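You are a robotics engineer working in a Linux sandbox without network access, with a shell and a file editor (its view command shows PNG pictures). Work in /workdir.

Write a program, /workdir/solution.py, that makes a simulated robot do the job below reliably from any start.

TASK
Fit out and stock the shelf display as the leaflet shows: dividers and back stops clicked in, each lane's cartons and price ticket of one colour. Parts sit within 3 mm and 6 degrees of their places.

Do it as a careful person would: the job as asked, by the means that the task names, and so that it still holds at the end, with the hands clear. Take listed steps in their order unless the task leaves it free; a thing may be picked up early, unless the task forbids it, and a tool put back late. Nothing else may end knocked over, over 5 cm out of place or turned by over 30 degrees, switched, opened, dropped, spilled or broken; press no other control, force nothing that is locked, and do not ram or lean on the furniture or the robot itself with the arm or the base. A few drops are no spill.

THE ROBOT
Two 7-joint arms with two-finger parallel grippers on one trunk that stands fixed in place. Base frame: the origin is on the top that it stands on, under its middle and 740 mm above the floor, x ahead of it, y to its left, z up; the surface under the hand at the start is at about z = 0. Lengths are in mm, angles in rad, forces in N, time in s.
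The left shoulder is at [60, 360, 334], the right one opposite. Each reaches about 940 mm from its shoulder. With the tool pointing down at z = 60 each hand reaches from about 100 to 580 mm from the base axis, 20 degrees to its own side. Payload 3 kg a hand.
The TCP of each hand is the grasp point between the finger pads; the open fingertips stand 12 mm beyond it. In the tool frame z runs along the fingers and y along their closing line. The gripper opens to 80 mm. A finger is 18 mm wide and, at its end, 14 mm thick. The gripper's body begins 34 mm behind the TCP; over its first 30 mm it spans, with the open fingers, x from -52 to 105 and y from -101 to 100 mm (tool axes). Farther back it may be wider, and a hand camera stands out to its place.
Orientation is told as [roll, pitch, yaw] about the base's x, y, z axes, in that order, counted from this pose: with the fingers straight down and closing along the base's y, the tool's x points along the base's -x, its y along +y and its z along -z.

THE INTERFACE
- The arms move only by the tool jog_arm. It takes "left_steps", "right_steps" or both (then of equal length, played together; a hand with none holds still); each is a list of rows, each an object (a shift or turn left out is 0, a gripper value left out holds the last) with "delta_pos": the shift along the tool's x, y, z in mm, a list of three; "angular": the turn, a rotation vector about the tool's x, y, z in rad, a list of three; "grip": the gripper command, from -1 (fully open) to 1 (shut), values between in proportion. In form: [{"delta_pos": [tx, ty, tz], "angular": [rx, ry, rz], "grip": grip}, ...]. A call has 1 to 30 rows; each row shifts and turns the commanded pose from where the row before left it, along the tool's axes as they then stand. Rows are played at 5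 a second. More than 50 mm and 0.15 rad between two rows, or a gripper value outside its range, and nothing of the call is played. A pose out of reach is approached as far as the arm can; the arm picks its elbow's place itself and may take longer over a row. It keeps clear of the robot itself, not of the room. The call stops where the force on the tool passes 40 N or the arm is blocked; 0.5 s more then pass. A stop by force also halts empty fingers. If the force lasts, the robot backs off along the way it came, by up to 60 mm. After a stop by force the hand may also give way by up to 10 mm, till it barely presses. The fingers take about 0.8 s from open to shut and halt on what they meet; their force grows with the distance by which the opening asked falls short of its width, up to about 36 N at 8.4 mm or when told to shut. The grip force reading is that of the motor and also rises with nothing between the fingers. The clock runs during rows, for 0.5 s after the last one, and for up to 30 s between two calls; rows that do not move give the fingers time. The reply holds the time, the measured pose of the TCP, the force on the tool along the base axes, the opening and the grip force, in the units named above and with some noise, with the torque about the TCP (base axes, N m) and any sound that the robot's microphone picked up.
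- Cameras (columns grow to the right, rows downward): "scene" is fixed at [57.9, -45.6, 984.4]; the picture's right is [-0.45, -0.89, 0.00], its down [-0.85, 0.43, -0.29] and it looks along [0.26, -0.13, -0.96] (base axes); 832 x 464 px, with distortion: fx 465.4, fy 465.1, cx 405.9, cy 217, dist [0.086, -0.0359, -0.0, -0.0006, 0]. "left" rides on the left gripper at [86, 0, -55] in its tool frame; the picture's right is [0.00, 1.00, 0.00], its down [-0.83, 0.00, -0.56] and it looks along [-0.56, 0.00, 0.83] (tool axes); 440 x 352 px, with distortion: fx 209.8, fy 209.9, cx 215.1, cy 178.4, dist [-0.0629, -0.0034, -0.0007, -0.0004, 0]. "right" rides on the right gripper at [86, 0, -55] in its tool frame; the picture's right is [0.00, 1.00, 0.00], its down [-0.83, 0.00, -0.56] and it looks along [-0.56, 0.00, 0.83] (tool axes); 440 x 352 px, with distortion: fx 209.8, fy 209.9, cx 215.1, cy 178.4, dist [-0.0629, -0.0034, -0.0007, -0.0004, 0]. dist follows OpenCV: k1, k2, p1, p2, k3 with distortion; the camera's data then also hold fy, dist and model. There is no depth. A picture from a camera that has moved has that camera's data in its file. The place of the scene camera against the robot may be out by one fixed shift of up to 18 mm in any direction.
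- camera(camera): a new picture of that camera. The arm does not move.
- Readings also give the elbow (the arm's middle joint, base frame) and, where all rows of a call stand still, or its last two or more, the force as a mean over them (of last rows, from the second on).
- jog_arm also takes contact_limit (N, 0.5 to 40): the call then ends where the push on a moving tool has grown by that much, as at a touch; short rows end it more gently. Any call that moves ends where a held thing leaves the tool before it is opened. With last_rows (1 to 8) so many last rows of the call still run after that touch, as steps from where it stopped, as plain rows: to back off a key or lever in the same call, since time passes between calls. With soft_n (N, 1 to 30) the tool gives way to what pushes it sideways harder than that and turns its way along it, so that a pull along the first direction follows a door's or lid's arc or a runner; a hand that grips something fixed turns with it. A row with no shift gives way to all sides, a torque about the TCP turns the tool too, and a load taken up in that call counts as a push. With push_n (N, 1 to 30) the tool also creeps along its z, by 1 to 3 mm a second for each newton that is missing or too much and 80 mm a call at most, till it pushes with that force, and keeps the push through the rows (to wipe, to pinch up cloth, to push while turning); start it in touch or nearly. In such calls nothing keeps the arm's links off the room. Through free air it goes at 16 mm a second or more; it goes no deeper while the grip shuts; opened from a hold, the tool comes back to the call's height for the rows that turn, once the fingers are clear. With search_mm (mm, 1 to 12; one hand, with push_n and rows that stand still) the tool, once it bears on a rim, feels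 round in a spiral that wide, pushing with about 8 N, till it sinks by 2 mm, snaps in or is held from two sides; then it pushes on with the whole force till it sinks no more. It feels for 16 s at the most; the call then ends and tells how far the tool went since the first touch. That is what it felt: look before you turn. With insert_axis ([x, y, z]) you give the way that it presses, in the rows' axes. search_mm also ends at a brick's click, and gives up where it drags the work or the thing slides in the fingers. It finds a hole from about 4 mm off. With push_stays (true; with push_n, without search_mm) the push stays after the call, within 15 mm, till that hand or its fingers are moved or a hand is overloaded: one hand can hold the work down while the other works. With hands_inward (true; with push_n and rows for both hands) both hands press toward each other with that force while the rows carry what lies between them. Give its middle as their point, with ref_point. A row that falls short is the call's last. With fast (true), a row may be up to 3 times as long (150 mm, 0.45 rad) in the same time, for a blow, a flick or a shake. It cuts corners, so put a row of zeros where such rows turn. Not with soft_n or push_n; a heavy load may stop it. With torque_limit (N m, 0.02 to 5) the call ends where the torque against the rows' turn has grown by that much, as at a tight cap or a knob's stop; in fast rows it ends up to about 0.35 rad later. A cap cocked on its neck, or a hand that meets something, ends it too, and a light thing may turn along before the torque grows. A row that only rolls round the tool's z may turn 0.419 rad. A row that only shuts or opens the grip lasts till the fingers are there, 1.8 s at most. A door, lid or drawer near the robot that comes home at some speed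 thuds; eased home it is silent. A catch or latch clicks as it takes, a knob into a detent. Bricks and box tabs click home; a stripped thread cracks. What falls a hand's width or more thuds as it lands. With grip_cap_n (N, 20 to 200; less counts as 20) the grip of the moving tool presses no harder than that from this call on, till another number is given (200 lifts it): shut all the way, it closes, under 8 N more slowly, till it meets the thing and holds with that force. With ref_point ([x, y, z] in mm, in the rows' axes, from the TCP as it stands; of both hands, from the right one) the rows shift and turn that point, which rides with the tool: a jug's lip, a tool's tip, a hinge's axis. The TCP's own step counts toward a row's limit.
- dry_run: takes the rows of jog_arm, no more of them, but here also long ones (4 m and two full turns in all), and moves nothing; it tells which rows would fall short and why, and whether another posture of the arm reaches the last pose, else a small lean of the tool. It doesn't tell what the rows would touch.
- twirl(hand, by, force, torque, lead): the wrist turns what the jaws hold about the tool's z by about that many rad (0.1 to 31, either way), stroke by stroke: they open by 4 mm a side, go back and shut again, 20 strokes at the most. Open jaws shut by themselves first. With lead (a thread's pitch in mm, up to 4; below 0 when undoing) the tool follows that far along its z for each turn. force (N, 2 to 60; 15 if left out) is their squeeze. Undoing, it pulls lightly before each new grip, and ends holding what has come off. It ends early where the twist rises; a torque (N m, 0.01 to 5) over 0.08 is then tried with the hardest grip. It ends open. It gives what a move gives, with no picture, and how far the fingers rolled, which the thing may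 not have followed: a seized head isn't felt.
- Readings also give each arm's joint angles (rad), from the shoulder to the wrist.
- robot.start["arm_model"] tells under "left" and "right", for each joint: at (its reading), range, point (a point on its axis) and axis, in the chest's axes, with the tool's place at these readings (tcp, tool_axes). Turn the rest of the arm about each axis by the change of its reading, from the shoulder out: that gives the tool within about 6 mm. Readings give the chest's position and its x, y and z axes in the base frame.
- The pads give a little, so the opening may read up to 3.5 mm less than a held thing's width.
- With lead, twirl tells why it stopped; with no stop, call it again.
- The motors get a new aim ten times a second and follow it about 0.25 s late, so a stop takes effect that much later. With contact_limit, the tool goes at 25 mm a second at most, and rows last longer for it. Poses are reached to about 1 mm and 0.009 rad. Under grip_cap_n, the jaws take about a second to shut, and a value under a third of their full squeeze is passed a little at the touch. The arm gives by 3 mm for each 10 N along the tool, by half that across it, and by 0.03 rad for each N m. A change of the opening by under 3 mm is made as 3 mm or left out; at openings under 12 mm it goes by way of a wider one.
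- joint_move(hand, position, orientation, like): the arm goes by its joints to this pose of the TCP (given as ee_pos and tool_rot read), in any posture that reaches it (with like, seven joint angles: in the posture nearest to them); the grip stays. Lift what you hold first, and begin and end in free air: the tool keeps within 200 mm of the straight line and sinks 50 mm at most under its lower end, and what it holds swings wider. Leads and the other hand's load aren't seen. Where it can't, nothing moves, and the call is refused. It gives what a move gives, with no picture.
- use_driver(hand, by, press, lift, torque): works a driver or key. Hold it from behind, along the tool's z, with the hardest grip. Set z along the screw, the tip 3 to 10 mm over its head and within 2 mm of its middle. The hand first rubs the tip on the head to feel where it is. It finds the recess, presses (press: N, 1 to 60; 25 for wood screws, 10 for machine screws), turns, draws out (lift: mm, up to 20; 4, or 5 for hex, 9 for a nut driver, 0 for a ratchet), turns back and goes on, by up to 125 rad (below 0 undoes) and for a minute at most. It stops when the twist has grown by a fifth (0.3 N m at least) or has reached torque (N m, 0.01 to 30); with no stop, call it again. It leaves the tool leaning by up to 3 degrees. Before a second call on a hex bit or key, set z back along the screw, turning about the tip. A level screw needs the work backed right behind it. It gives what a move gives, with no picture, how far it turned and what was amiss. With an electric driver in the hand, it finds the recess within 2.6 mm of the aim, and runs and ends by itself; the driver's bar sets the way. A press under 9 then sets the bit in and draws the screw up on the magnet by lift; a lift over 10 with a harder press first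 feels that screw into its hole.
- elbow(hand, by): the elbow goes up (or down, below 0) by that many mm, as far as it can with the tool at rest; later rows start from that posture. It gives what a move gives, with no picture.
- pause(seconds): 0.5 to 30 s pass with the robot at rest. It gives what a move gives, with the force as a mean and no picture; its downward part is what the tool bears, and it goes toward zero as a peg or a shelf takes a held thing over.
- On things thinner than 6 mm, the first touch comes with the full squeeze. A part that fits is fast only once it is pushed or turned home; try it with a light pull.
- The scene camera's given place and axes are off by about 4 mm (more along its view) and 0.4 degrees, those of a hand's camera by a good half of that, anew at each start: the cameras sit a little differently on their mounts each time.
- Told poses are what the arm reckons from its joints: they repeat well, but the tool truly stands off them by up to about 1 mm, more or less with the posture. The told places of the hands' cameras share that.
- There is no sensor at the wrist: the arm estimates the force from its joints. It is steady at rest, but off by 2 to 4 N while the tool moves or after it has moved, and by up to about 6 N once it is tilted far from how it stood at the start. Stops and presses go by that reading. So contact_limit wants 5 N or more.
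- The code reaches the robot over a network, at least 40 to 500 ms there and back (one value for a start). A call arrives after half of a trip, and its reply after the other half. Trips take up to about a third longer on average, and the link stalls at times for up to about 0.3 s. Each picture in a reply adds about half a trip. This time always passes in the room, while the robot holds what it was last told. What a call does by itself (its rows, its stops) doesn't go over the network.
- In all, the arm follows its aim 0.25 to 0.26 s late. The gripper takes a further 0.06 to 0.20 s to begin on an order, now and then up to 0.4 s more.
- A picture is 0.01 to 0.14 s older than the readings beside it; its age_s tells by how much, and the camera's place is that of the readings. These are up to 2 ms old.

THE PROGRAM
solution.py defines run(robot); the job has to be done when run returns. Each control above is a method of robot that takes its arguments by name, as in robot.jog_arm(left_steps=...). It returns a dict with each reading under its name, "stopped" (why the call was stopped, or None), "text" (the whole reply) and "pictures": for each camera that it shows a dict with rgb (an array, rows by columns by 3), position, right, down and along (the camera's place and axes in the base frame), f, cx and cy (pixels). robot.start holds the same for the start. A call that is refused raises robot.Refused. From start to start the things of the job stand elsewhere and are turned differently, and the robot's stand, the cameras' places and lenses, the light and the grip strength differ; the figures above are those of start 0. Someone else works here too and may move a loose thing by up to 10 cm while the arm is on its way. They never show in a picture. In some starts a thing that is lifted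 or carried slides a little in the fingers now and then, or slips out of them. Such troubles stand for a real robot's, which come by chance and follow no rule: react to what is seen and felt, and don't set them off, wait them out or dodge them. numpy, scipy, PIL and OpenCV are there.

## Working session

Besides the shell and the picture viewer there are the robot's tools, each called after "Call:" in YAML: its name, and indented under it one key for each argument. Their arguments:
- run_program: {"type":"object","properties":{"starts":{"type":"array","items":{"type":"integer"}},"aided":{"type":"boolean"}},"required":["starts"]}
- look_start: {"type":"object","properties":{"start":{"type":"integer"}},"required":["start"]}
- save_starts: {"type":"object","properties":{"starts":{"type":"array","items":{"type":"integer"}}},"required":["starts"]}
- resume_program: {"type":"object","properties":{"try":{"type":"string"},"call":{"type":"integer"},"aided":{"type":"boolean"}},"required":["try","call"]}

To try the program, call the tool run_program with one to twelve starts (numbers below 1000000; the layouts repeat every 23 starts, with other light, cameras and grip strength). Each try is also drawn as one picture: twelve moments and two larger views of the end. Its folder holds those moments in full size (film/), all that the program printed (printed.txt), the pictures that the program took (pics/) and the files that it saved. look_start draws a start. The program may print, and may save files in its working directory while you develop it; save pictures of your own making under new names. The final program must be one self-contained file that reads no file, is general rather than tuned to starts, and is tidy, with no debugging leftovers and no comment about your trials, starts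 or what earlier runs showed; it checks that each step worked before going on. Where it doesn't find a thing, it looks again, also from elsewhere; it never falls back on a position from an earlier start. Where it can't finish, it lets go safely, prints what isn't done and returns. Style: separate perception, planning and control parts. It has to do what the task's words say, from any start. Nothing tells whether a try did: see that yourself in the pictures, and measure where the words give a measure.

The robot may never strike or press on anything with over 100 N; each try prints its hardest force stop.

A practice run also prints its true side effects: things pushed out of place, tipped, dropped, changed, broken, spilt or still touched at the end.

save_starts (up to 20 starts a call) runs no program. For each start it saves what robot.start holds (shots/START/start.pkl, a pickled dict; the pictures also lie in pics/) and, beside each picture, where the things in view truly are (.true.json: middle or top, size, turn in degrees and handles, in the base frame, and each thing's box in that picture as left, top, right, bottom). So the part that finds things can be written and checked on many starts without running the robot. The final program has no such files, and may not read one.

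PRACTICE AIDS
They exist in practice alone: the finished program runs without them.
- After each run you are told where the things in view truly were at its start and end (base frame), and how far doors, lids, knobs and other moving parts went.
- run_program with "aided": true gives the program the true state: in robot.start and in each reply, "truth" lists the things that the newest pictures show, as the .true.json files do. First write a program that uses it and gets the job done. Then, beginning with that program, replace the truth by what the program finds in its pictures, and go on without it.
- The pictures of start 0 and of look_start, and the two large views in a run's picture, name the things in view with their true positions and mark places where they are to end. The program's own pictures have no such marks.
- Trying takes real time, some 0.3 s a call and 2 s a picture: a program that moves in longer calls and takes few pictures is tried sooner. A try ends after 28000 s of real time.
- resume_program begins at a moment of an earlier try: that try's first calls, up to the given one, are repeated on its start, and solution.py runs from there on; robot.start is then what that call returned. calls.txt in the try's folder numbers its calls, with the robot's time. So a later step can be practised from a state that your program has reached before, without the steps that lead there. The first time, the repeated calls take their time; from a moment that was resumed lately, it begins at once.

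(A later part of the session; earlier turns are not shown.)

View /tmp/v.png

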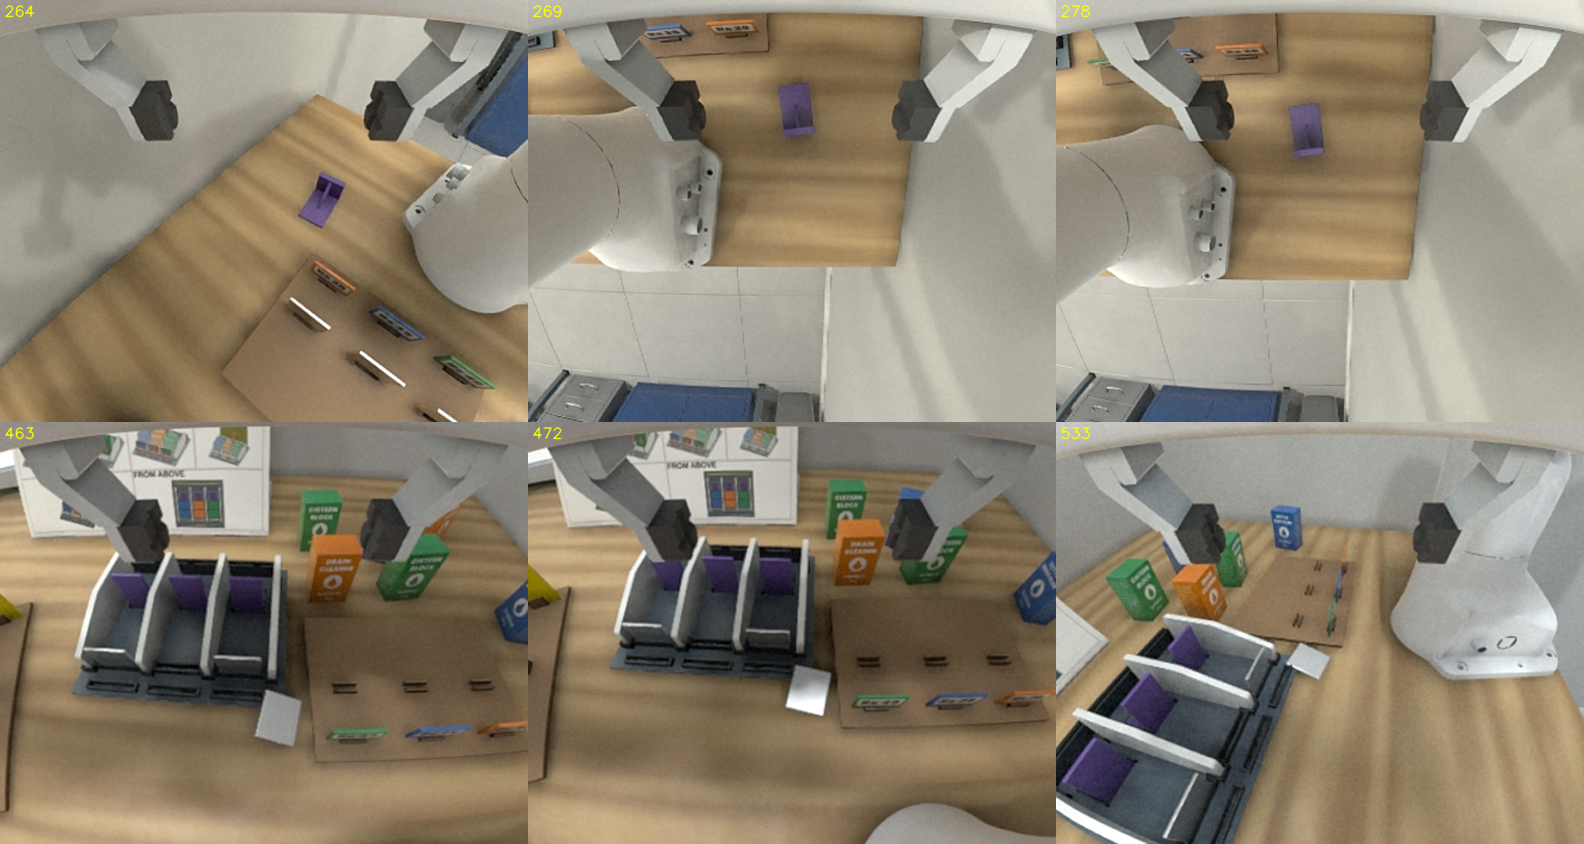

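```bash
cd /workdir && cat > /tmp/a.py <<'E'
exec(open('/workdir/dev/load.py').read()); exec(open('/workdir/dev/why.py').read())
W=Run((32,7)).place(333); p=near(W,(94,-552),STOP)
why(W,p,hands=['right'],top=5,grasps=GRASPS[STOP]+rough_grasps(p))
R=Run((32,21))
print(sorted(R.st)[-40:])
for c in (461,540):
  W=R.place(c); p=near(W,(230,-280),FENCE)
  why(W,p,top=4,grasps=GRASPS[FENCE]+rough_grasps(p))
E
python3 /tmp/a.py | cut -c1-210; sed -n 1,140p src/d_models.py
```

```text
[  93.2 -551.8   17.    96.3   90. ] {'r:hand-': 180, 'r:noway': 2, 'r:arm-': 3, 'r:arm': 3, 'r:noik-': 2}
  16 r w6 tip[-12.   5.   3.] z[ 0. -1.  0.] x[ 0.1 -1. ] palm room/things/foot [19. 30. 30.] fing 22.0 arm 24 (L4 box2 24) q[-2.3  0.2  0.4  3.  -1.9  0.1 -1.6] None
  13 r w6 tip[12.  5.  3.] z[ 0. -1.  0.] x[ 0.1 -1. ] palm room/things/foot [30. 30. 24.] fing 22.0 arm 21 (L4 box2 21) q[-2.1  0.2  0.3  3.  -2.1  0.1 -1.4] None
  -2 r w36.0 tip[  0. -12.  29.] z[ 0.   -0.77 -0.64] x[-0.8 -0.1] palm room/things/foot [13.  5.  1.] fing -0.8 arm 53 (L6 box59 53) q[ 0.6  0.7 -0.8  3.   0.7  0.4 -1.1] False
  -3 r w36.0 tip[  0. -16.  52.] z[ 0.   -0.94 -0.34] x[-0.9 -0.1] palm room/things/foot [30. 13.  3.] fing -2.4 arm 68 (L5 box59 82) q[ 0.6  0.7 -0.8  3.   1.4  0.4 -1.8] False
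  -3 r w36.0 tip[  0. -16.  52.] z[ 0.   -0.94 -0.34] x[0.9 0.1] palm room/things/foot [20. 12.  3.] fing -2.4 arm 68 (L5 box59 82) q[ 0.6  0.7 -0.8  3.   1.5  0.4  1.3] False
[149, 183, 214, 227, 244, 281, 318, 335, 346, 369, 400, 448, 460, 472, 476, 488, 493, 503, 511, 533, 550, 562, 596, 634, 670, 678, 714, 748, 788, 799, 831, 866, 882, 893, 925, 934, 972, 982, 997, 1009]
[ 231.3 -277.9    3.8  -13.1   72.4] {'l:hand-': 200, 'r:hand-': 215, 'l:arm-': 64, 'r:arm-': 81, 'l:noik-': 44, 'r:noik-': 12}
  -6 l w44.0 tip[ 0.  2. 18.] z[ 0.    0.95 -0.3 ] x[0.2 1. ] palm room/things/foot [30.  5. -4.] fing -1.0 arm 50 (L6 box58 103) q[ 1.1  0.8  0.2  1.8 -0.3  0.5 -0.3] False
  -6 r w44.0 tip[ 0.  2. 18.] z[ 0.    0.95 -0.3 ] x[0.2 1. ] palm room/things/foot [30.  5. -4.] fing -1.0 arm 62 (L6 box58 103) q[ 0.5  0.3 -0.1  2.8 -2.7  0.  -1.4] False
  -6 l w44.0 tip[ 0.  2. 18.] z[ 0.    0.95 -0.3 ] x[-0.2 -1. ] palm room/things/foot [30.  5. -4.] fing -1.0 arm 50 (L6 box58 103) q[ 1.   0.8  0.3  1.8 -0.5  0.6 -3.3] False
  -6 r w44.0 tip[ 0.  2. 18.] z[ 0.    0.95 -0.3 ] x[-0.2 -1. ] palm room/things/foot [30.  5. -4.] fing -1.0 arm 62 (L6 box58 103) q[ 1.   0.3 -0.2  2.8  2.8  0.  -3.4] False
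[ 229.1 -280.1    6.1  -13.7   89.3] {'l:hand-': 133, 'r:hand-': 178, 'l:arm-': 99, 'r:arm-': 52, 'r:noik-': 10, 'l:noik-': 8}
  -5 l w38.0 tip[18.  1. 19.] z[-0.2   0.98  0.  ] x[-1.   0.2] palm room/things/foot [30. 11. 19.] fing -4.5 arm 71 (L6 box58 98) q[ 0.6  1.1  0.8  1.7 -1.   0.9  1.6] False
  -5 r w38.0 tip[18.  1. 19.] z[-0.2   0.98  0.  ] x[-1.   0.2] palm room/things/foot [30. 11. 19.] fing -4.5 arm 83 (L6 box58 98) q[ 0.5  0.3  0.1  2.8  2.6 -0.1 -1.8] False
  -5 l w38.0 tip[18.  1. 19.] z[-0.2   0.98  0.  ] x[ 1.  -0.2] palm room/things/foot [30. 11. 19.] fing -4.5 arm 71 (L6 box58 98) q[ 0.5  1.2  0.9  1.7 -1.1  1.  -1.5] False
  -5 r w38.0 tip[18.  1. 19.] z[-0.2   0.98  0.  ] x[ 1.  -0.2] palm room/things/foot [30. 11. 19.] fing -4.5 arm 83 (L6 box58 98) q[ 0.6  0.3  0.1  2.8  2.5 -0.   1.6] False


# =============================================================================
# THE KIT: shapes of its parts, each upright on its origin with its front toward -y
# =============================================================================

PLATE = 7.0  # thickness of the base's plate
BOARD = 8.0  # thickness of the boards that the parts come on
CLIP_HEIGHT = 8.0
PITCH = 66.0
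LANES = PITCH * np.array([-1, 0, 1])
DIVIDER_PLACES = PITCH * np.array([-1.5, -0.5, 0.5, 1.5])
HEADER_ROW, STOP_ROW, CARTON_ROWS, FENCE_ROW, TICKET_ROW = 86.0, 34.0, (-2.5, -39.5), -64.0, -88.0
LANE_COLOURS = ("blue", "orange", "green")
HALF_TURN = pose(turn=rot_z(np.pi))
BLEED = 0.3  # how far a bright background eats into a block's outline


def base_model():
    """The base's edges and boxes: a plate with walled sockets, which narrow from their mouths to the parts' size."""
    lines, spans = [], [(-113, 113, -98, 98, 0, PLATE)]
    floor, mouth, outer = 0.45, 1.5, 3.5

    def wall(a, b, outward, height, corners=(0, 0), free=True):
        a, b, outward = np.array([*a, PLATE]), np.array([*b, PLATE]), np.array([*outward, 0.0])
        for facing, low, high in ((-outward, floor, mouth), (outward, outer, outer))[:1 + free]:
            for shift, cue in ((low * outward, "dark"), (high * outward + height * Z, "light")):
                lines.append(Edges.line(a + shift, b + shift, facing, -Z, cue))
        along = outer * unit(b - a)
        spans.append(np.column_stack([a - corners[0] * along + mouth * outward,
                                      b + corners[1] * along + outer * outward + height * Z]).ravel())

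    def slot(x, y, kind, free_ends=True):
        length, width = kind.size[:2] / 2
        for side in (-1, 1):
            wall((x - length, y + side * width), (x + length, y + side * width), (0, side), kind.rim)
            wall((x + side * length, y - width), (x + side * length, y + width), (side, 0), kind.rim, (1, 1), free_ends)

    def seat(x, closed, open_end, kind, free_sides=True):
        width, back = kind.size[0] / 2, np.sign(closed - open_end)
        wall((x - width, closed), (x + width, closed), (0, back), kind.rim)
        for side in (-1, 1):
            inner = x + side * width
            wall((inner, closed), (inner, open_end), (side, 0), kind.rim, (1, 0), free_sides or abs(inner) > 100)

    for x in DIVIDER_PLACES:
        seat(x, 70, 58, DIVIDER)
        seat(x, -70, -58, DIVIDER, False)
    for x in LANES:
        seat(x, STOP_ROW + 17, STOP_ROW - 17, STOP)
        slot(x, FENCE_ROW, FENCE, False)
        slot(x, TICKET_ROW, TICKET)
    slot(0, HEADER_ROW, HEADER)
    for side in (-1, 1):
        lines.append(Edges.line((-113, side * 98, PLATE - 0.5), (113, side * 98, PLATE - 0.5), Z, side * Y, "grey", 4))
        lines.append(Edges.line((side * 113, -98, PLATE - 0.5), (side * 113, 98, PLATE - 0.5), Z, side * X, "grey", 4))
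    return Edges.joined(lines), Boxes.spanning(*spans)


def pad_edges(opening):
    """The outline of the dark finger pads, in the tool's frame."""
    lines = []
    for side in (-1, 1):
        corners = [(x, 0.3 + side * (opening / 2 + y), z) for x, y, z in
                   ((-9.0, 2, -5.4), (-9.0, 8.36, -5.4), (8.6, 9.44, -4.5), (8.6, 9.27, 9.5), (8.6, 1.5, 9.5))]
        faces = ((-Z, -X), (-Z, side * Y), (X, side * Y), (X, Z))
        lines += [Edges.line(a, b, *pair, "dark", step=1.5) for a, b, pair in zip(corners, corners[1:], faces)]
    return Edges.joined(lines)


def leaflet_model():
    """The outline of the leaning A3 sheet and of its view from above, and the room that its stand takes."""
    lines = []
    for (left, right, low, high), cue in (((-210, 210, 0, 297), "grey"), (LEAFLET_PLAN, "dark")):
        corners = [(left, high, 0), (left, low, 0), (right, low, 0), (right, high, 0)]
        for a, b, side in zip(corners, corners[1:], (-X, -Y, X)):
            lines.append(Edges.line(a, b, Z, side, cue, crease=True, step=6))
    boxes = Boxes.spanning((-212, 212, 0, 300, -12, 2)).at(LEAFLET_SHEET)
    boxes += Boxes.spanning(*[(-212, 212, 10 + 0.577 * high, 215, 0, high) for high in (70, 140, 210)])
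    return Edges.joined(lines).at(LEAFLET_SHEET), boxes


class Kind:
    """A kind of part. `outline` gives its edges for a colour, and `sides` the turns that lay it on its other faces.

    `heading` gives the heights between which it bears more print than near its foot, and a size that no print passes."""

    def __init__(self, name, size, rim, colours, boxes=None, outline=None, sides=(), heading=None, clicks=False):
        self.name, self.size, self.rim, self.colours, self.clicks = name, np.array(size, float), rim, colours, clicks
        self.middle, self.heading = self.size[2] / 2 * Z, heading
        self.upside_down = pose(2 * self.middle, rot_y(np.pi))
        self.boxes = boxes or Boxes(self.middle, self.size / 2)
        self.edges = {colour: outline(colour) if outline else block_outline(size, colour) for colour in colours}
        self.skin = self.boxes.skin(4.0 if max(size) < 100 else 8.0)
        self.likenesses = [np.eye(4)] if boxes else [np.eye(4), HALF_TURN]
        self.rests = [np.eye(4)]
        for turn in sides:
            lying = pose(-turn @ self.middle, turn)
            self.rests.append(shifted(lying, -self.boxes.at(lying).corners()[..., 2].min() * Z))

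    def rest_of(self, where):
        """The rest that is most like a pose, but for a turn about the vertical and for the part's symmetries."""
        rests = [rest @ like for rest in self.rests for like in self.likenesses]
        return max(rests, key=lambda rest: rest[2, :3] @ where[2, :3])


def block_outline(size, colour):
    x, y, z = np.array(size) / (2, 2, 1) - BLEED * np.array([1, size[1] > 10, 1])
    low = BLEED * (size[1] < 10)
    return Edges.prism([(-y, low), (y, low), (y, z), (-y, z)], x, colour, 2.5 if x < 50 else 5)


def stop_outline(colour):
    return (Edges.prism([(-17, 0), (17, 0), (17, 6), (-13, 6), (-13, 58), (-17, 58)], 18, colour, 2.0)
            + Edges.prism([(-13, 6), (13, 6), (-13, 37.5)], 1.7, colour, 3.0))


def fence_outline(colour):
    """Only a fence's top is sure to look bright; its ends count for more, as they alone may show from above."""
    block = block_outline((44, 3, 38), colour)
    half, _, top = block.point.max(0)
    ends = [Edges.line((x, -1.5, top), (x, 1.5, top), Z, x * X, colour, 0.5, True, 0.6) for x in (-half, half)]
    block.cue[block.point[:, 2] < top - 0.1] = CUE["shaded"]
    return Edges.joined([block, *ends])


QUARTER = np.pi / 2
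DIVIDER = Kind("divider", (7, 140, 50), 10, ("white",),
               Boxes.spanning((-3.5, 3.5, 0, 70, 0, 50), (-3.5, 3.5, -70, 0, 0, 27))
               + Boxes.spanning((-3.5, 3.5, 0, 73.7, -22, 0)).at(pose((0, -70, 27), rot_x(np.arctan2(23, 70)))),
               lambda colour: Edges.prism([(-70, 0), (70, 0), (70, 50), (0, 50), (-70, 27)], 3.5, colour, 3),
               (rot_y(QUARTER), rot_y(-QUARTER)), clicks=True)
STOP = Kind("back stop", (36, 34, 58), 6, ("purple",),
            Boxes.spanning((-18, 18, -17, -13, 0, 58), (-18, 18, -13, 17, 0, 6), (-2, 2, -13, 4, 6, 17),
                           (-2, 2, -13, -6, 17, 29)),
            stop_outline, (rot_x(QUARTER), rot_y(QUARTER), rot_y(-QUARTER), rot_x(-np.pi + np.arctan2(52, 30))),
            clicks=True)
FENCE = Kind("fence", (44, 3, 38), 10, ("white",), outline=fence_outline, sides=(rot_x(QUARTER),))
CARTON = Kind("carton", (50, 34, 80), 0, LANE_COLOURS, sides=(rot_x(QUARTER), rot_y(QUARTER)), heading=(55, 73, 23))
TICKET = Kind("ticket", (48, 3, 30), 7, LANE_COLOURS, sides=(rot_x(QUARTER),), heading=(22.5, 26.5, 45))
```

```bash
cd /workdir && grep -n "def skin" -A16 src/a_geometry.py; grep -n "def finger_boxes" -B12 -A16 src/b_robot.py; cat dev/drop.py | head -40; grep -ln "restore(" dev/*.py
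```

```text
165:    def skin(self, step):
166-        """Points spread over the boxes' faces, and for each its outward normal times the area that it stands for."""
167-        points, areas = [], []
168-        for middle, half, axes in zip(self.middle, self.half, self.axes):
169-            counts = np.ceil(2 * half / step)
170-            ticks = [((np.arange(n) + 0.5) * 2 / n - 1) * h for n, h in zip(counts, half)]
171-            for k, side in itertools.product(range(3), (-1, 1)):
172-                face = grid_of(*ticks[:k], [side * half[k]], *ticks[k + 1:])
173-                points.append(middle + face @ axes.T)
174-                areas.append(np.tile(side * axes[:, k] * 4 * half.prod() / half[k] / len(face), (len(face), 1)))
175-        return np.vstack(points), np.vstack(areas)
176-
177-    def distance(self, points):
178-        """Signed distance of each point from each box: shape (..., boxes)."""
179-        points = np.asarray(points, np.float32)
180-        flat, offsets = points.reshape(-1, 3), np.einsum("ki,kij->jk", self.middle, self.axes).astype(np.float32)
181-        x, y, z = (np.abs(flat @ self.axes[:, :, k].T.astype(np.float32) - offsets[k]) - self.half[:, k].astype(np.float32)
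41-    for hand in HANDS for k in range(8))
42-
43-PALM = Boxes.spanning((-23, 23, -103, 103, -50, -34), (-31, 31, -103, 103, -112, -50), (-53, -30, -19, 19, -81, -43),
44-                      (74, 108, -14, 14, -81, -48), (28, 80, -8, 8, -100, -68), (-48, 48, -92, 92, -160, -112))
45-
46-
47-# A finger's lengths from its tip on: half its width, its near and far side from the pad's face, and its span along z.
48-FINGER = ((9, 0, 14.5, (9, 12)), (9, 0, 15.8, (4.5, 9)), (9, 0, 17.5, (-3, 4.5)), (9.5, 6, 19.3, (-9, -3)),
49-          (10, 10, 24, (-16, -9)), (11, 4, 28, (-34, -16)))
50-PAD_POINTS = grid_of(np.arange(-8.5, 9), [0.0], np.arange(-2.5, 12))  # one to a square mm
51-
52-
53:def finger_boxes(opening):
54-    inner = opening / 2
55-    return Boxes.spanning(*[(-half, half, side * (inner + near), side * (inner + far), *span) for side in (-1, 1)
56-                            for half, near, far, span in FINGER])
57-
58-
59-def hand_boxes(opening):
60-    return PALM + finger_boxes(opening)
61-
62-
63-def link_frames(hand, joints):
64-    """(origin, axes) of the foot and the seven links, for one posture or an array of them."""
65-    q = np.asarray(joints, float) * JOINT_SIGN[hand]
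66-    shoulder = np.broadcast_to(SHOULDER[hand], q.shape[:-1] + (3,))
67-    r1 = rot_z(q[..., 0])
68-    r2 = r1 @ rot_y(q[..., 1])
69-    r3 = r2 @ rot_z(q[..., 2])

# ---- development: lets parts fall on purpose, to practise the recovery ----
_DR=dict(rng=None,mode=None,done=set()); _CAP[0]=45
_ODDS={'carton':.35,'back stop':.3,'divider':.15,'fence':.25,'ticket':.25}
def _slip(arms):
    rig=arms.rig; hand=arms.hold.hand; _DR['mode']=None
    note('DROP',arms.hold.part.name,_P(rig.tool(hand)@arms.hold.pose))
    rig.set_fingers(hand,rig.opening(hand)+8); rig.set_fingers(hand,0)
def _plan_drop(s):
    if _DR['rng'] is None: _DR['rng']=np.random.default_rng(int(_J[0].rig.robot.start['pictures']['left']['rgb'].sum())+_SEED)
    r=_DR['rng']; p=s.arms.hold.part; _DR['mode']=None
    if p not in _DR['done'] and r.random()<_ODDS.get(p.kind.name,0):
        u=r.random(); _DR['mode']=['up',r.uniform(.1,1)] if u<.6 else ['hop',r.integers(1,4)]
    _DR['done'].add(p)
_SEED=0
_wrap(Handler,'_lift',before=_plan_drop)
def _drop_up(s,*a):
    m=_DR['mode']; h=s.arms.hold
    if m and m[0]=='up' and h and h.hand in s.way_down:
        aim=s.rig.aim[h.hand]; ch=spaced([aim]+[t for t in s.way_down[h.hand][::-1] if t[2,3]>aim[2,3]+2],5)
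        s.rig.jog(h.hand,*ch[1:max(int(m[1]*len(ch)),2)]); _slip(s.arms)
_wrap(Handler,'withdraw',before=_drop_up)
def _drop_hop(s,m_,r,hand,*a):
    m=_DR['mode']
    if m and m[0]=='hop' and s.hold and s.hold.hand==hand:
        m[1]-=1
        if m[1]<=0: _slip(s)
_wrap(Arms,'_hop',after=_drop_hop)
dev/trace.py
```

```bash
cd /workdir && cat src/e_workplace.py
```

```text
# =============================================================================
# PERCEPTION: what is known of the workplace
# =============================================================================

BENCH_FRONT, BENCH_MIDDLE = -85.0, (350.0, -300.0, 0.0)
TALLEST = 270.0  # nothing on the bench stands higher than this
TALLEST_PART = 140.0
TALLEST_LOOSE = 90.0


@dataclass(eq=False)
class Part:
    kind: Kind
    colour: str
    pose: np.ndarray
    seat: Seat = None
    mishaps: Counter = field(default_factory=Counter)  # for each hand and grasp
    moves: int = 0

    @property
    def edges(self):
        return self.kind.edges[self.colour]

    @property
    def name(self):
        return self.kind.name if len(self.kind.colours) == 1 else f"{self.colour} {self.kind.name}"

    def boxes(self):
        return self.kind.boxes.at(self.pose)

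    def middle(self):
        return apply(self.pose, self.kind.middle)

    def is_loose(self):
        """Whether it is neither in its seat nor in a clip."""
        return not self.seat and (self.kind in (CARTON, STOP) or not is_upright(self.pose))


class Workplace:
    """The bench and the things on it, as the pictures have shown them."""

    def __init__(self):
        self.ahead = self.right = 0.0
        self.leaflet = self.lanes = None
        self.boards, self.homes = {}, {}  # their poses now, and before the robot slid them
        self.parts, self.lost = [], []
        self.out_of_reach = []  # hands, and the spots that they have failed to get to

    @property
    def base(self):
        return self.boards[BASE]

    def left(self):
        """Where the kit ends to the left; other people's things may stand beyond."""
        return max(board.plate.at(where).corners()[..., 1].max() for board, where in self.boards.items()) + 25

    def room(self, height=0.0):
        """Walls, leaflet and the bench, filled to a height; what is not known is taken to be full."""
        known = not self.missing()
        left = self.left() if known else -2500
        boxes = Boxes.spanning((BENCH_FRONT, 1500, -2500, 2500, -100, height if known else TALLEST_PART),
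                               (self.ahead, 1500, -2500, 2500, 0, 2000), (-1000, 1500, -2500, self.right, 0, 2000),
                               (170, 400, left, 2500, 0, 75), (400, 1500, left, 2500, 0, TALLEST))
        return boxes + LEAFLET_BOXES.at(self.leaflet) if known else boxes

    def things(self, without=(), fine=True):
        """The boards and the parts."""
        boards = [(BASE_BULK if board is BASE and not fine else board.boxes).at(where)
                  for board, where in self.boards.items() if board not in without]
        return Boxes.joined(boards + [part.boxes() for part in self.parts if part not in without])

    def candidates(self, seat):
        return [part for part in self.parts
                if part.kind is seat.kind and part.colour == seat.colour(self.lanes) and not part.seat]

    def open_seats(self, seats):
        return [seat for seat in seats if all(part.seat is not seat for part in self.parts)]

    def board_under(self, point):
        return next((board for board, where in self.boards.items()
                     if board.plate.at(where).distance((point[0], point[1], 1.0))[0] <= 0), None)

    def riders(self, board):
        return [part for part in self.parts if self.board_under(part.middle()) is board]

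    def fixtures(self, board):
        """The parts that sit fast on a board: clicked into the base, or upright in a holder's clips."""
        if board is BASE:
            return [part for part in self.parts if part.seat and part.kind.clicks]
        return [part for part in self.riders(board) if part.kind not in (STOP, CARTON) and is_upright(part.pose)]

    def model(self, board):
        """The edges and boxes of a board with its fixtures."""
        fixed = [(part, inverse(self.boards[board]) @ part.pose) for part in self.fixtures(board)]
        return (Edges.joined([BASE_EDGES] * (board is BASE) + [part.edges.at(where) for part, where in fixed]),
                Boxes.joined([board.boxes] + [part.kind.boxes.at(where) for part, where in fixed]))

    def move(self, board, where):
        """Notes a new pose of a board, and of the parts that ride on it."""
        where = flat_pose(*where[:2, 3], yaw_of(where))
        for part in self.riders(board):
            part.pose = where @ inverse(self.boards[board]) @ part.pose
        self.boards[board] = where

    def lose(self, part):
        part.seat = None
        self.parts = [other for other in self.parts if other is not part]
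        self.lost.append(part)

    def note(self, part, where, seat=None):
        part.pose, part.seat = where, seat
        self.parts = [other for other in self.parts if other is not part] + [part]
        self.lost = [other for other in self.lost if other is not part]

    def without(self, parts):
        other = copy.copy(self)
        other.parts = [part for part in self.parts if part not in parts]
        return other

    def after_move(self, board, where):
        other = copy.copy(self)
        other.parts, other.boards = [copy.copy(part) for part in self.parts], dict(self.boards)
        other.move(board, where)
        return other

    def floor_at(self, point):
        """The height of what a thing would lie on there, or None beyond the kit's part of the bench."""
        if not (BENCH_FRONT < point[0] < self.ahead and self.right < point[1] < 640):
            return None
        board = self.board_under(point)
        return board.height if board else 0.0

    def holder_height(self, point):
        """The same for a thing that stands on a holder, wherever that may be."""
        return None if self.floor_at(point) is None else BOARD

    def is_open_ground(self, points):
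        """For each point, whether a part of the kit could be at that spot."""
        x, y = points[..., 0], points[..., 1]
        return ((BENCH_FRONT < x) & (x < self.ahead) & (self.right < y) & (y < self.left() + 100)
                & (LEAFLET_BOXES.at(self.leaflet).distance(points * (1, 1, 0) + 30 * Z).min(-1) > 5))

    def solid(self, without=()):
        """The bench, the leaflet, the boards' plates and the parts."""
        plates = Boxes.joined(board.plate.at(where) for board, where in self.boards.items())
        return self.room()[:1] + LEAFLET_BOXES.at(self.leaflet) + plates + self.things([*without, *self.boards])

    def could_rest(self, part, where):
        """Whether a part at this pose would neither be sunk in something nor float."""
        boxes, solid = part.kind.boxes.at(where), self.solid([part])
        return boxes.gap(solid) > -4.5 and boxes.gap(solid + self.things([part])) < 4.5

    def sockets(self, kind):
        """The poses of the empty seats and clips for a kind of part."""
        poses = ([self.base @ seat.pose for seat in SEATS if seat.kind is kind]
                 + [where @ stand for board, where in self.boards.items() for other, stand in board.stands if other is kind])
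        return [where for where in poses
                if all(misplacement(kind, where, part.pose)[0] > 15 for part in self.parts if part.kind is kind)]

    def note_walls(self, views):
        """The walls stand where the bench is seen to end, and beyond wherever the arms have been."""
        arms = np.vstack([sphere_places(hand, views[0].joints[hand]) for hand in HANDS])
        radius = np.tile(SPHERES[:, 3], 2)
        ahead, right = bench_ends(views)
        self.ahead, self.right = max(ahead, (arms[:, 0] + radius).max()), min(right, (arms[:, 1] - radius).min())

    def read_survey(self, views):
        """Finds the kit as it was laid out; loose parts that are not found count as lost."""
        self.leaflet, self.lanes = find_leaflet(views)
        headers = find_loose(views, HEADER, "yellow", HEADER.rests[:1], self.holder_height, Boxes())[:2]
        racks = [where @ like @ inverse(RACK.stands[-1][1]) for _, where in headers for like in HEADER.likenesses]
        stops = find_loose(views, STOP, "purple", STOP.rests[:1], self.holder_height, Boxes())[:3]
        trays = [where @ inverse(stand) for _, where in stops for stand in TRAY_STOPS]
        poses = {BASE: find_base(views), RACK: find_holder(holder_model(RACK), racks, views),
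                 TRAY: find_holder(holder_model(TRAY), trays, views)}
        self.boards = {board: where for board, where in poses.items() if where is not None}
        self.homes = dict(self.boards)
        self.parts = [Part(kind, kind.colours[0], where @ stand)
                      for board, where in self.boards.items() for kind, stand in board.stands]
        tickets = [part for part in self.parts if part.kind is TICKET]
        for ticket, colour in zip(tickets, ticket_colours(views, [part.pose for part in tickets], self.things(tickets))):
            ticket.colour = colour
        self.lost = []
        for kind, colour, count in [(STOP, "purple", 3)] + [(CARTON, colour, 2) for colour in LANE_COLOURS]:
            found = find_loose(views, kind, colour, kind.rests, self.floor_at, self.things())
            found = [Part(kind, colour, where) for score, where in found[:count] if score > 0.12]
            self.parts += found
            self.lost += [Part(kind, colour, pose(BENCH_MIDDLE)) for _ in range(count - len(found))]

    def missing(self):
        """What has not been found and cannot be done without."""
        return ["leaflet"] * (self.leaflet is None) + [board.name for board in (BASE, RACK, TRAY) if board not in self.boards]

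    def marks(self):
        """Things that stand flat and sharp enough to calibrate the cameras on."""
        return ([(BASE_EDGES[::2] if board is BASE else holder_model(board)[0], where) for board, where in self.boards.items()]
                + [(part.edges, part.pose) for part in self.parts if part.kind is CARTON and part.pose[2, 2] > 0.999])
```

```bash
cd /workdir && cat dev/embed.py; dev/tx.sh 32 19 30 60 | cut -c1-170; dev/tx.sh 32 12 205 224 | cut -c1-190; grep -n "^def unit" -A4 src/a_geometry.py
```

```text
# python dev/embed.py FILE.pkl  -> prints code that defines SAVED
import sys,base64,zlib
print("\nimport pickle as _p,base64 as _b,zlib as _z\nSAVED=_p.loads(_z.decompress(_b.b64decode(%r)))"%base64.b64encode(zlib.compress(open(sys.argv[1],'rb').read())).decode())
 30 75.8 locate5 divider [199 214.5] [-0.7 0.5 0 0 0 -0.1] m0.97 n100 t0.0 v1 | true [0.3 -0 0.] dyaw -0 tilt 0/0
 30 75.8 locate5 divider [199 214.5] [-0.7 0.5 0 0 0 -0.1] m0.97 n100 t0.0 v1 | true [0.3 -0 0.] dyaw -0 tilt 0/0
 32 82.0 locate3 divider [199.7 215.] [-0.5 0.3 0 0 0 0.] m0.94 n100 t0.0 v1 | true [-0.2 -0.4 0.] dyaw -0 tilt 0/0
 32 82.0 locate3 divider [199.7 215.] [-0.4 0.3 0 0 0 0.] m0.92 n200 t0.0 v2 | true [-0.2 -0.3 0.] dyaw -0 tilt 0/0
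 37 87.5 shut 6.8 34.9 [-2.7 -1.3 0.2] 
 44 98.5 held [0.1 0.4 0.1 -0.1 -0 0.2] [0.63, 0.63, 0.53, 0.38] | true [-0.5 -0.8 0.6] dyaw 0 tilt 0/0
 44 98.5 base [-0.8 0.8 0 0 0 0.1] m0.70 n1128
 46 105.3 held [0.1 0 0.2 0.1 -0.1 -0.] [0.81, 0.82, 0.72, 0.66] | true [-0.7 -0.1 0.] dyaw -0 tilt 0/0
 46 105.3 base [-0.2 0.3 -0.1 0 0 -0.1] m0.80 n828
 50 109.6 ins [-0.1 0.1 12.] [-3.4 -1 -1.9] 
 51 111.8 ins [-0.6 0.1 0.9] [-3 -2.2 1.3] row 8 (right hand): touch 
 52 114.4 ins [-0.8 0.6 0.4] [-2.8 -2.5 8.3] {'push_n': 10} 
 53 116.9 ins [-1 0.9 0.2] [-7 -3.2 17.3] {'push_n': 18} 
 54 119.5 ins [-1.4 0.9 0.3] [-8.4 -6.8 26.3] {'push_n': 28} 
 58 124.0 review divider* [305.3 -41.1] [-1 0.2 0 0 0 -0.] m0.92 n100 t0.0 v1 | true [-0.4 -0.9 1.] dyaw -0 tilt 1/0
 60 128.5 CARRY divider [184.2 171 8 -108.8 0.] -> [305.4 -107.1 7 -89.9 0.] seat cost 1.9
 take right c0.5 w7 o21.0 tip[0 9 31.] lean0 n2 h140 q[1 0.2 0.4 2.2 -0.1 0.8 -1.4]
 leave right c1.4 w7 o21.0 tip[0 9 31.] lean0 n2 h140 q[0.7 -0.4 0.1 2.8 0 0.7 -2.4]
 211 437.6 held [1.4 0.3 1.7 0.3 0.6 0.2] [0.47, 0.51, 0.51, 0.38] 
 211 437.6 base [-0.2 0.5 -0.2 0 0 -0.2] m0.87 n1181
 213 443.5 held [0.2 0 0.2 0.1 0.3 -0.] [0.42, 0.47, 0.39, 0.33] 
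 213 443.5 base [-0.1 -0 -0.3 0 0 -0.] m0.77 n773
 216 447.8 ins [0.3 -0.4 7.7] [0.2 1.5 1.5] 
 217 449.6 ins [-0.1 -0.3 3.7] [1.5 0.2 2.1] row 5 (left hand): touch 
 218 467.0 ins [-2.8 -2.2 1.8] [-6.1 0.1 10.2] {'push_n': 10, 'search_mm': 3} 
 219 469.8 ins [-2.7 -2.9 1.6] [-4 3.3 19.3] {'push_n': 18} 
 220 472.6 ins [-2.7 -3.4 1.5] [-2.6 5 27.2] {'push_n': 28} 
 220 472.6 SETBACK the back stop did not go home
 221 473.9 jog [364.6 23.5 63.4] [-2.6 -1.7 -6.8] ['heard: snap']
 222 477.3 RELEAVE [347.5 26.7 7 77.7 0.] left c2.0 w4 o18.0 tip[2 -15 43.] lean1 n2 h90 q[-0.7 1.1 1.6 2.4 -1.2 1.3 -3.3]
95:def unit(vector):
96-    vector = np.asarray(vector, float)
97-    return vector / np.maximum(np.linalg.norm(vector, axis=-1, keepdims=True), 1e-12)
98-
99-
```

```bash
cd /workdir && cat > dev/p33.py <<'E'

def run(robot):
    job=Job(robot); rig=job.rig
    hand=min(HANDS,key=lambda h:rig.tool(h)[2,3]); T0=rig.tool(hand)
    def show(w): _print(w,_D(inverse(pose(T0[:3,3]))@rig.tool(hand)@inverse(pose(turn=T0[:3,:3]))),rig.force(hand),rig.reply[hand+'_torque'],rig.snaps,rig.reply['stopped'])
    def push(f,*tools,rest=0,**k): rig.jog(hand,*tools,step=1.5,rest=rest,push_n=f,insert_axis=(-rig.aim[hand][2,:3]).tolist(),**k)
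    show('start')
    for f in (10,18,28):
        push(f,rest=10); show(f)
        if rig.snaps: return
    try:
        push(28,rest=12,soft_n=3); show('soft')
    except Exception as e: _print(e)
    if rig.snaps: return
    for ax in (X,-X,Y,-Y):
        a=rig.aim[hand]; foot=np.array([*a[:2,3],7])
        push(28,moved(a,np.array([0,0,0,*0.025*ax]),foot),rest=3); show(ax)
        a=rig.aim[hand]
        push(28,moved(a,np.array([0,0,0,*-0.025*ax]),foot)); show('back')
        if rig.snaps: return
E
dev/build.sh dev/p33.py; sed -n 50,56p runs/032_start19/calls.txt | cut -c1-150; grep -n "^def spaced" -A12 src/a_geometry.py
```

```text
built
50 109.6 s jog_arm
51 111.8 s jog_arm
52 114.4 s jog_arm
53 116.9 s jog_arm
54 119.5 s jog_arm
55 121.5 s jog_arm
56 123.0 s jog_arm
110:def spaced(poses, step):
111-    """The poses along a chain of straight lines, at most `step` mm and 0.1 rad apart."""
112-    chain = [poses[0]]
113-    for goal in poses[1:]:
114-        distance, angle = apart(chain[-1], goal)
115-        count = max(1, int(np.ceil(max(distance / step, angle / 0.1))))
116-        chain += [between(chain[-1], goal, (k + 1) / count) for k in range(count)]
117-    return chain
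118-
119-
120-def grid_of(*values):
121-    """All combinations of the values, one to a row."""
122-    return np.stack(np.meshgrid(*values, indexing="ij"), -1).reshape(-1, len(values))
```

Call:
resume_program:
  try: "032_start19"
  call: 51
  aided: true

```text
start 19: the program ran to its end; ended at 124 s after 7 calls; force stops 0; side effects: dp divider0 is still touched; picture: runs/033_start19/film.png
truly, at the start (base frame, mm): display base middle [305.0, -140.0, 14.0], turned -90.0 degrees; front fence middle [263.0, -327.0, 27.0], turned -90.0 degrees; price ticket middle [215.0, -402.0, 23.0], turned -90.0 degrees; descaler carton middle [100.0, -503.0, 40.0], turned -55.0 degrees; descaler carton middle [475.0, -331.0, 40.0], turned -62.0 degrees; front fence middle [263.0, -402.0, 27.0], turned -90.0 degrees; price ticket middle [215.0, -477.0, 23.0], turned -90.0 degrees; drain cleaner carton middle [129.0, -194.0, 40.0], turned -40.0 degrees; drain cleaner carton middle [458.0, -490.0, 40.0], turned -72.0 degrees; front fence middle [263.0, -477.0, 27.0], turned -90.0 degrees; price ticket middle [215.0, -327.0, 23.0], turned -90.0 degrees; cistern block carton middle [414.0, -342.0, 40.0], turned -90.0 degrees; cistern block carton middle [455.0, -114.0, 40.0], turned -22.0 degrees; display header middle [324.0, 100.0, 71.0], turned -109.0 degrees; lane divider middle [200.0, 215.0, 33.0], turned -109.0 degrees; lane divider middle [185.0, 172.0, 33.0], turned -109.0 degrees
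truly, at the end (base frame, mm): display base middle [305.0, -140.0, 14.0], turned -90.0 degrees; descaler carton middle [475.0, -331.0, 40.0], turned -62.0 degrees; drain cleaner carton middle [129.0, -194.0, 40.0], turned -40.0 degrees; cistern block carton middle [455.0, -114.0, 40.0], turned -22.0 degrees; display header middle [324.0, 100.0, 71.0], turned -109.0 degrees; lane divider middle [305.0, -41.0, 32.0], turned -90.0 degrees; lane divider middle [185.0, 172.0, 33.0], turned -109.0 degrees; lane divider middle [170.0, 128.0, 33.0], turned -109.0 degrees; lane divider middle [155.0, 85.0, 33.0], turned -109.0 degrees; back stop middle [325.0, -292.0, 26.0], turned -26.0 degrees; divider holder middle [224.0, 134.0, 12.0], turned -109.0 degrees; display leaflet middle [616.0, -68.0, 133.0], turned -92.0 degrees; telescopic handle middle [462.0, 339.0, 113.0], turned -90.0 degrees; drive wheel middle [402.0, 400.0, 29.0], turned -90.0 degrees; brush comb middle [342.0, 405.0, 21.0], turned -90.0 degrees; sweeper parts holder middle [350.0, 405.0, 17.0], turned -90.0 degrees
start [0. 0. 0. 0. 0. 0.] [-3.2 -2.2  0.3] [0.31, -0.38, -0.06] 0 None
10 [ 0.5  0.1 -0.5  0.1  0.1  0.1] [-4.3 -2.2  8.5] [0.35, -0.25, -0.11] 0 None
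18 [ 0.6  0.4 -0.5  0.1 -0.1 -0. ] [-7.  -3.7 17.2] [0.31, -0.37, -0.13] 0 None
28 [ 0.9  0.8 -0.7 -0.1 -0.4 -0.2] [-8.6 -7.6 28.8] [0.14, -0.46, -0.22] 0 None
soft [ 0.3  0.  -1.1  0.3 -0.7 -0.1] [-4.5 -4.2 26.3] [0.19, -0.75, -0.14] 1 None
real 14 cpu 0 sim 124 calls 7 setbacks 0 open 0 mem 96
```

Call:
resume_program:
  try: "032_start12"
  call: 218
  aided: true

```text
start 12: the program ran to its end; ended at 472 s after 5 calls; force stops 0; side effects: dp stop1 is still touched; picture: runs/034_start12/film.png
truly, at the start (base frame, mm): display base middle [368.0, -45.0, 14.0], turned 78.0 degrees; front fence middle [263.0, -227.0, 27.0], turned -90.0 degrees; price ticket middle [215.0, -302.0, 23.0], turned -90.0 degrees; descaler carton middle [149.0, -443.0, 40.0], turned -49.0 degrees; descaler carton middle [574.0, -279.0, 40.0], turned -77.0 degrees; front fence middle [263.0, -302.0, 27.0], turned -90.0 degrees; price ticket middle [215.0, -377.0, 23.0], turned -90.0 degrees; drain cleaner carton middle [152.0, -82.0, 40.0], turned 5.0 degrees; drain cleaner carton middle [380.0, -461.0, 40.0], turned 39.0 degrees; front fence middle [263.0, -377.0, 27.0], turned -90.0 degrees; price ticket middle [215.0, -227.0, 23.0], turned -90.0 degrees; cistern block carton middle [409.0, -370.0, 40.0], turned 101.0 degrees; cistern block carton middle [464.0, -219.0, 40.0], turned -36.0 degrees; display header middle [453.0, 219.0, 71.0], turned -100.0 degrees; lane divider middle [312.0, 314.0, 33.0], turned -100.0 degrees; lane divider middle [304.0, 269.0, 33.0], turned -100.0 degrees
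truly, at the end (base frame, mm): display base middle [368.0, -45.0, 14.0], turned 78.0 degrees; front fence middle [263.0, -227.0, 27.0], turned -90.0 degrees; price ticket middle [215.0, -302.0, 23.0], turned -90.0 degrees; descaler carton middle [149.0, -443.0, 40.0], turned -49.0 degrees; descaler carton middle [574.0, -279.0, 40.0], turned -77.0 degrees; front fence middle [263.0, -302.0, 27.0], turned -90.0 degrees; price ticket middle [215.0, -377.0, 23.0], turned -90.0 degrees; drain cleaner carton middle [152.0, -82.0, 40.0], turned 5.0 degrees; drain cleaner carton middle [380.0, -461.0, 40.0], turned 39.0 degrees; front fence middle [263.0, -377.0, 27.0], turned -90.0 degrees; price ticket middle [215.0, -227.0, 23.0], turned -90.0 degrees; cistern block carton middle [409.0, -370.0, 40.0], turned 101.0 degrees; cistern block carton middle [464.0, -219.0, 40.0], turned -36.0 degrees; display header middle [453.0, 218.0, 71.0], turned -100.0 degrees; lane divider middle [346.0, -142.0, 33.0], turned 78.0 degrees; lane divider middle [360.0, -77.0, 32.0], turned 78.0 degrees
start [0. 0. 0. 0. 0. 0.] [0.  1.8 7.9] [-0.12, 0.27, 0.2] 0 None
10 [-0.2  0.1  0.   0.1 -0.2  1. ] [ 2.1  2.9 10. ] [-0.2, 0.46, 0.21] 0 None
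18 [-0.8  0.6 -1.1  0.1 -0.3  0.9] [-1.6  6.8 17. ] [-0.07, 0.33, 0.17] 1 None
real 9 cpu 0 sim 472 calls 5 setbacks 0 open 0 mem 96
```

```bash
cd /workdir && dev/tx.sh 32 12 30 70 | grep -E "ins|review" | cut -c1-170; cat dev/ins.py | head -40; python3 dev/ins.py 30 32 | tail -22
```

```text
 50 122.8 ins [0.2 0.8 11.5] [-0.2 -0.8 1.1] 
 51 125.1 ins [-0.2 0 0.3] [-1.6 -0.8 0.] row 8 (right hand): touch ['heard: snap']
 55 128.9 review divider* [347.2 -142.5] [0.1 0.1 0 0 0 0.] m0.85 n136 t0.0 v1 | true [-0.1 0.4 0.] dyaw 0 tilt 0/0
import glob,re,sys,collections,numpy as np
rows=collections.defaultdict(list)
for r in sys.argv[1:]:
  for f in sorted(glob.glob(f'/workdir/runs/{int(r):03d}_*/trace.txt')):
    cur=None; name=None; held=''
    for l in open(f):
        m=re.search(r'CARRY (?:blue |green |orange )?([a-z\' ]+) \[',l)
        if m: name=m[1]; seat=' seat ' in l.split('->')[1]
        if ' held ' in l: held=(re.findall(r'true (\[.*?\])',l) or [''])[0]
        if re.match(r'\s*\d+\s+[\d.]+\s+ins ',l):
            if cur is None: cur=dict(f=f.split('/')[3].replace('_start','/')+':'+l.split()[0],z=[],search=0,held=held); rows[name].append(cur)
            e=[float(x) for x in re.search(r'ins \[(.*?)\]',l)[1].split()]; cur['z'].append(e); cur['search']+='search_mm' in l
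        else: cur=None
for k,v in rows.items():
    s=[c for c in v if c['search']]
    print(k,len(v),'searched',len(s))
    if k in('header','fence','ticket'):
        for c in v:
            if c['search'] or abs(c['z'][-1][2])>1.5: print('    ',c['f'],re.sub(' +',' ',c['held']),'S'*c['search'],c['z'][-3:] if c['search'] else c['z'][-1])
divider 48 searched 5
back stop 36 searched 1
fence 32 searched 5
     032/19:476 [1. 0.1 0.5] S [[0.0, -0.1, 8.0], [-0.6, -1.7, -0.2], [-0.3, -0.6, -0.1]]
     032/21:429 [0.2 0.6 0.5] S [[0.1, -0.5, 13.4], [-0.9, -2.3, 12.8]]
     032/5:565 [-5.8 0.1 16.6] S [[0.2, 0.5, -10.1], [-0.8, -1.7, -17.4], [-0.6, -1.3, -17.4]]
     032/7:503 [ 0.1 -0.7 0.7] S [[-1.7, 0.3, 2.8], [-3.3, 0.2, 0.8], [-2.2, 0.3, 1.4]]
     032/8:437 [-0.7 3.6 6.3] S [[0.1, 0.1, -1.8], [-0.8, -1.3, -5.5], [-0.5, -0.7, -5.1]]
carton 69 searched 0
ticket 28 searched 2
     032/15:786 [2.2 0.6 2.6] S [[-0.3, 0.8, 4.8], [0.6, 1.5, -1.5], [0.4, 1.5, -1.3]]
     032/20:961 [0. 0.2 0.2] S [[0.3, -0.2, 5.5], [-1.3, 0.8, -0.3], [-0.9, -0.4, -0.0]]
     032/21:859 [-1.4 -0.3 3.9]  [0.1, -0.3, -3.4]
header 8 searched 2
     032/14:795 [-0.2 0.1 0.8] S [[-0.1, -0.5, 20.2], [-0.2, 1.4, -0.0], [-0.2, 0.4, 0.1]]
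     032/8:968 [-1. -1.7 0. ] S [[0.5, -0.2, 19.4], [-0.7, 1.5, -0.2], [-0.3, 0.7, 0.0]]
```

```bash
cd /workdir && cat > /tmp/e.py <<'E'
exec(open('dev/sub.py').read())
sub('h_rig.py','''    def press(self, hand, force, search):
        """Pushes straight down, feeling round for a hole if asked to; tells whether one was found."""
        feeling = {"search_mm": 3} if search else {}
        self.jog(hand, rest=10, push_n=force, insert_axis=(-self.aim[hand][2, :3]).tolist(), **feeling)
''','''    def press(self, hand, force, *tools, **feeling):
        """Pushes straight down, on the spot or along a way; tells whether feeling round has found a hole."""
        down = (-self.aim[hand][2, :3]).tolist()
        self.jog(hand, *tools, step=3, rest=0 if tools else 10, push_n=force, insert_axis=down, **feeling)
''')
sub('k_handler.py','''            return abs(height()) < (1.5 if hold.has_slid() else rim - 2.5)
''','''            return abs(height()) < (1.5 if hold.has_slid() else max(rim - 2.5, 4.2))

        def has_clicked():
            return self.rig.snaps > snaps
''','''        for force in (10, 18, 28) if clicks else (8, 10) if rim else ():
            if self.rig.snaps > snaps if clicks else is_in and height() < 1.3:
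                break
            if height() < rim + 8:
                is_in |= self.rig.press(hand, force, search=not is_in) or is_down()
            if is_in and not clicks:  # feeling round leaves a part leaning in its slot
''','''        for force in (10, 18, 28, HARDEST_PUSH, HARDEST_PUSH) if clicks else (8, 10) if rim else ():
            if height() > rim + 8 or (has_clicked() if clicks else is_in and height() < 1.3):
                break
            feeling = {"search_mm": 3} if not is_in else {"soft_n": 3} if force == HARDEST_PUSH else {}
            is_in |= self.rig.press(hand, force, **feeling) or is_down()
            if is_in and (feeling and not has_clicked() or not clicks):  # feeling round leaves a part leaning
''','''            return self.rig.snaps > snaps or is_in and abs(height()) < 0.7
        return is_in and (height() < 2.5 or hold.misses > 0) if rim else height() < 3.5
''','''            return has_clicked() or is_in and self._holds_fast(hand)
        return is_in and (height() < 2.5 or hold.misses > 0) if rim else height() < 3.5

    def _holds_fast(self, hand):
        """Tries a part that has been pressed in with a light pull, which may also make it click."""
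        snaps, start = self.rig.snaps, self.rig.aim[hand]
        if self.rig.jog(hand, shifted(start, 6 * Z), step=1, contact_limit=0.75 * TOUCH) and self.rig.snaps == snaps:
            return False
        self.rig.jog(hand, start, step=2, contact_limit=2 * TOUCH)
        return True
''','''TOUCH = 8.0  # N
''','''TOUCH, HARDEST_PUSH = 8.0, 30.0  # N
''','''        self.rig.jog(hand, shifted(tools[-1], -6 * Z), step=2, contact_limit=TOUCH)
        bearing = shifted(self.rig.aim[hand], -2 * Z)
        if self.rig.jog(hand, bearing, shifted(bearing, shift), step=4, contact_limit=3 * TOUCH):
            self.way_down[hand] = carry.leave.tools
        part.pose = shifted(part.pose, (self.rig.tool(hand) - bearing)[:3, 3] * (1, 1, 0))
        self.withdraw()
        self.rig.set_fingers(hand, FULL_OPENING)
        self._locate(part, [self.arms.look(hand)], 8.0)
''','''        self.rig.press(hand, TOUCH)
        bearing = self.rig.aim[hand]
        self.rig.press(hand, TOUCH, shifted(bearing, shift))
        self.way_down[hand] = moved_along(carry.leave.tools, self.rig.aim[hand])
        part.pose = shifted(part.pose, (self.rig.aim[hand] - bearing)[:3, 3] * (1, 1, 0))
        self.withdraw()
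        self.watch.update(self.arms.look_round(part.middle(), 260, (0.0, 2.1, -2.1)), part.middle())
''')
s=open('src/g_grasps.py').read()
a=s.index('def touches(part):'); b=s.index('@dataclass\nclass Access')
s=s[:a]+'''def touches(part):
    """Grasps of no width, in which the shut fingers bear on a part's body: on its middle, or toward one of its ends."""
    body, found = part.boxes(), []
    halves = (body.axes[0] * body.half[0]).T
    top, length = halves[np.abs(body.axes[0][2]).argmax()], halves[body.half[0].argmax()]
    for share, yaw, lean in itertools.product(both_ways(0, 0.7), np.arange(12) * np.pi / 6, both_ways(0, 0.3, 0.6, 0.9)):
        spot = body.middle[0] + np.sign(top[2]) * top + share * length
        tool = pose(spot, rot_z(yaw) @ rot_y(lean) @ TOOL_DOWN) @ pose((9 * np.sign(lean), 0, -FINGER_REACH))
        if hand_boxes(0).at(shifted(tool, 6 * Z)).gap(body) > 0.5:
            found.append(Grasp(inverse(part.pose) @ tool, 0, 0, abs(lean) + 2 * abs(share), False))
    return found


'''+s[b:]
open('src/g_grasps.py','w').write(s)
sub('g_grasps.py','''for x in (-12.5, 12.5)], both_ways(0, 15), 0.8, toward=-Y, firm=False)''','''for x in (-12.5, 12.5)], both_ways(0, 15, 30, 45), 0.8, toward=-Y, firm=False)''')
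sub('e_zwatch.py','''                    if found.is_gone() or found.is_below(0.45) and not part.seat and part.colour != "white"}''','''                    if found.is_gone() or found.is_below(0.45) and not part.seat and (part.is_loose() or part.colour != "white")}''')
E
python3 /tmp/e.py; cat > /tmp/a.py <<'E'
exec(open('/workdir/dev/load.py').read()); exec(open('/workdir/dev/why.py').read())
def acc(a): return f"{a.hand} c{a.cost:.1f} w{a.grasp.width:.0f} tip{apply(a.grasp.tool,(0,0,12)).round(0)} lean{np.degrees(np.arccos(min(1,-a.tools[-1][2,2]))):.0f}"
for r,c,k in (((32,7),333,1),((32,21),461,2),((32,21),540,2)):
    W=Run(r).place(c); seats=W.open_seats(STEPS[k]); t=time.time()
    for f in (next_carry,rescue):
        x=f(W,seats); print(f.__name__,x and (x.source.part.name,P(x.source.where),P(x.target.where),acc(x.take)),round(time.time()-t))
E
python3 /tmp/a.py
```

```text
next_carry None 1
rescue ('back stop', array([  93.2, -551.8,   17. ,   96.3,   90. ]), array([ 223.2, -551.8,   17. ,   96.3,   90. ]), 'right c3.9 w0 tip[ 1. -8. 42.] lean34') 57
next_carry None 1
rescue ('fence', array([ 231.3, -277.9,    3.8,  -13.1,   72.4]), array([ 201.3, -277.9,    3.8,  -13.1,   72.4]), 'left c1.2 w0 tip[ 0. -2. 19.] lean0') 4
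next_carry None 1
rescue None 3
```

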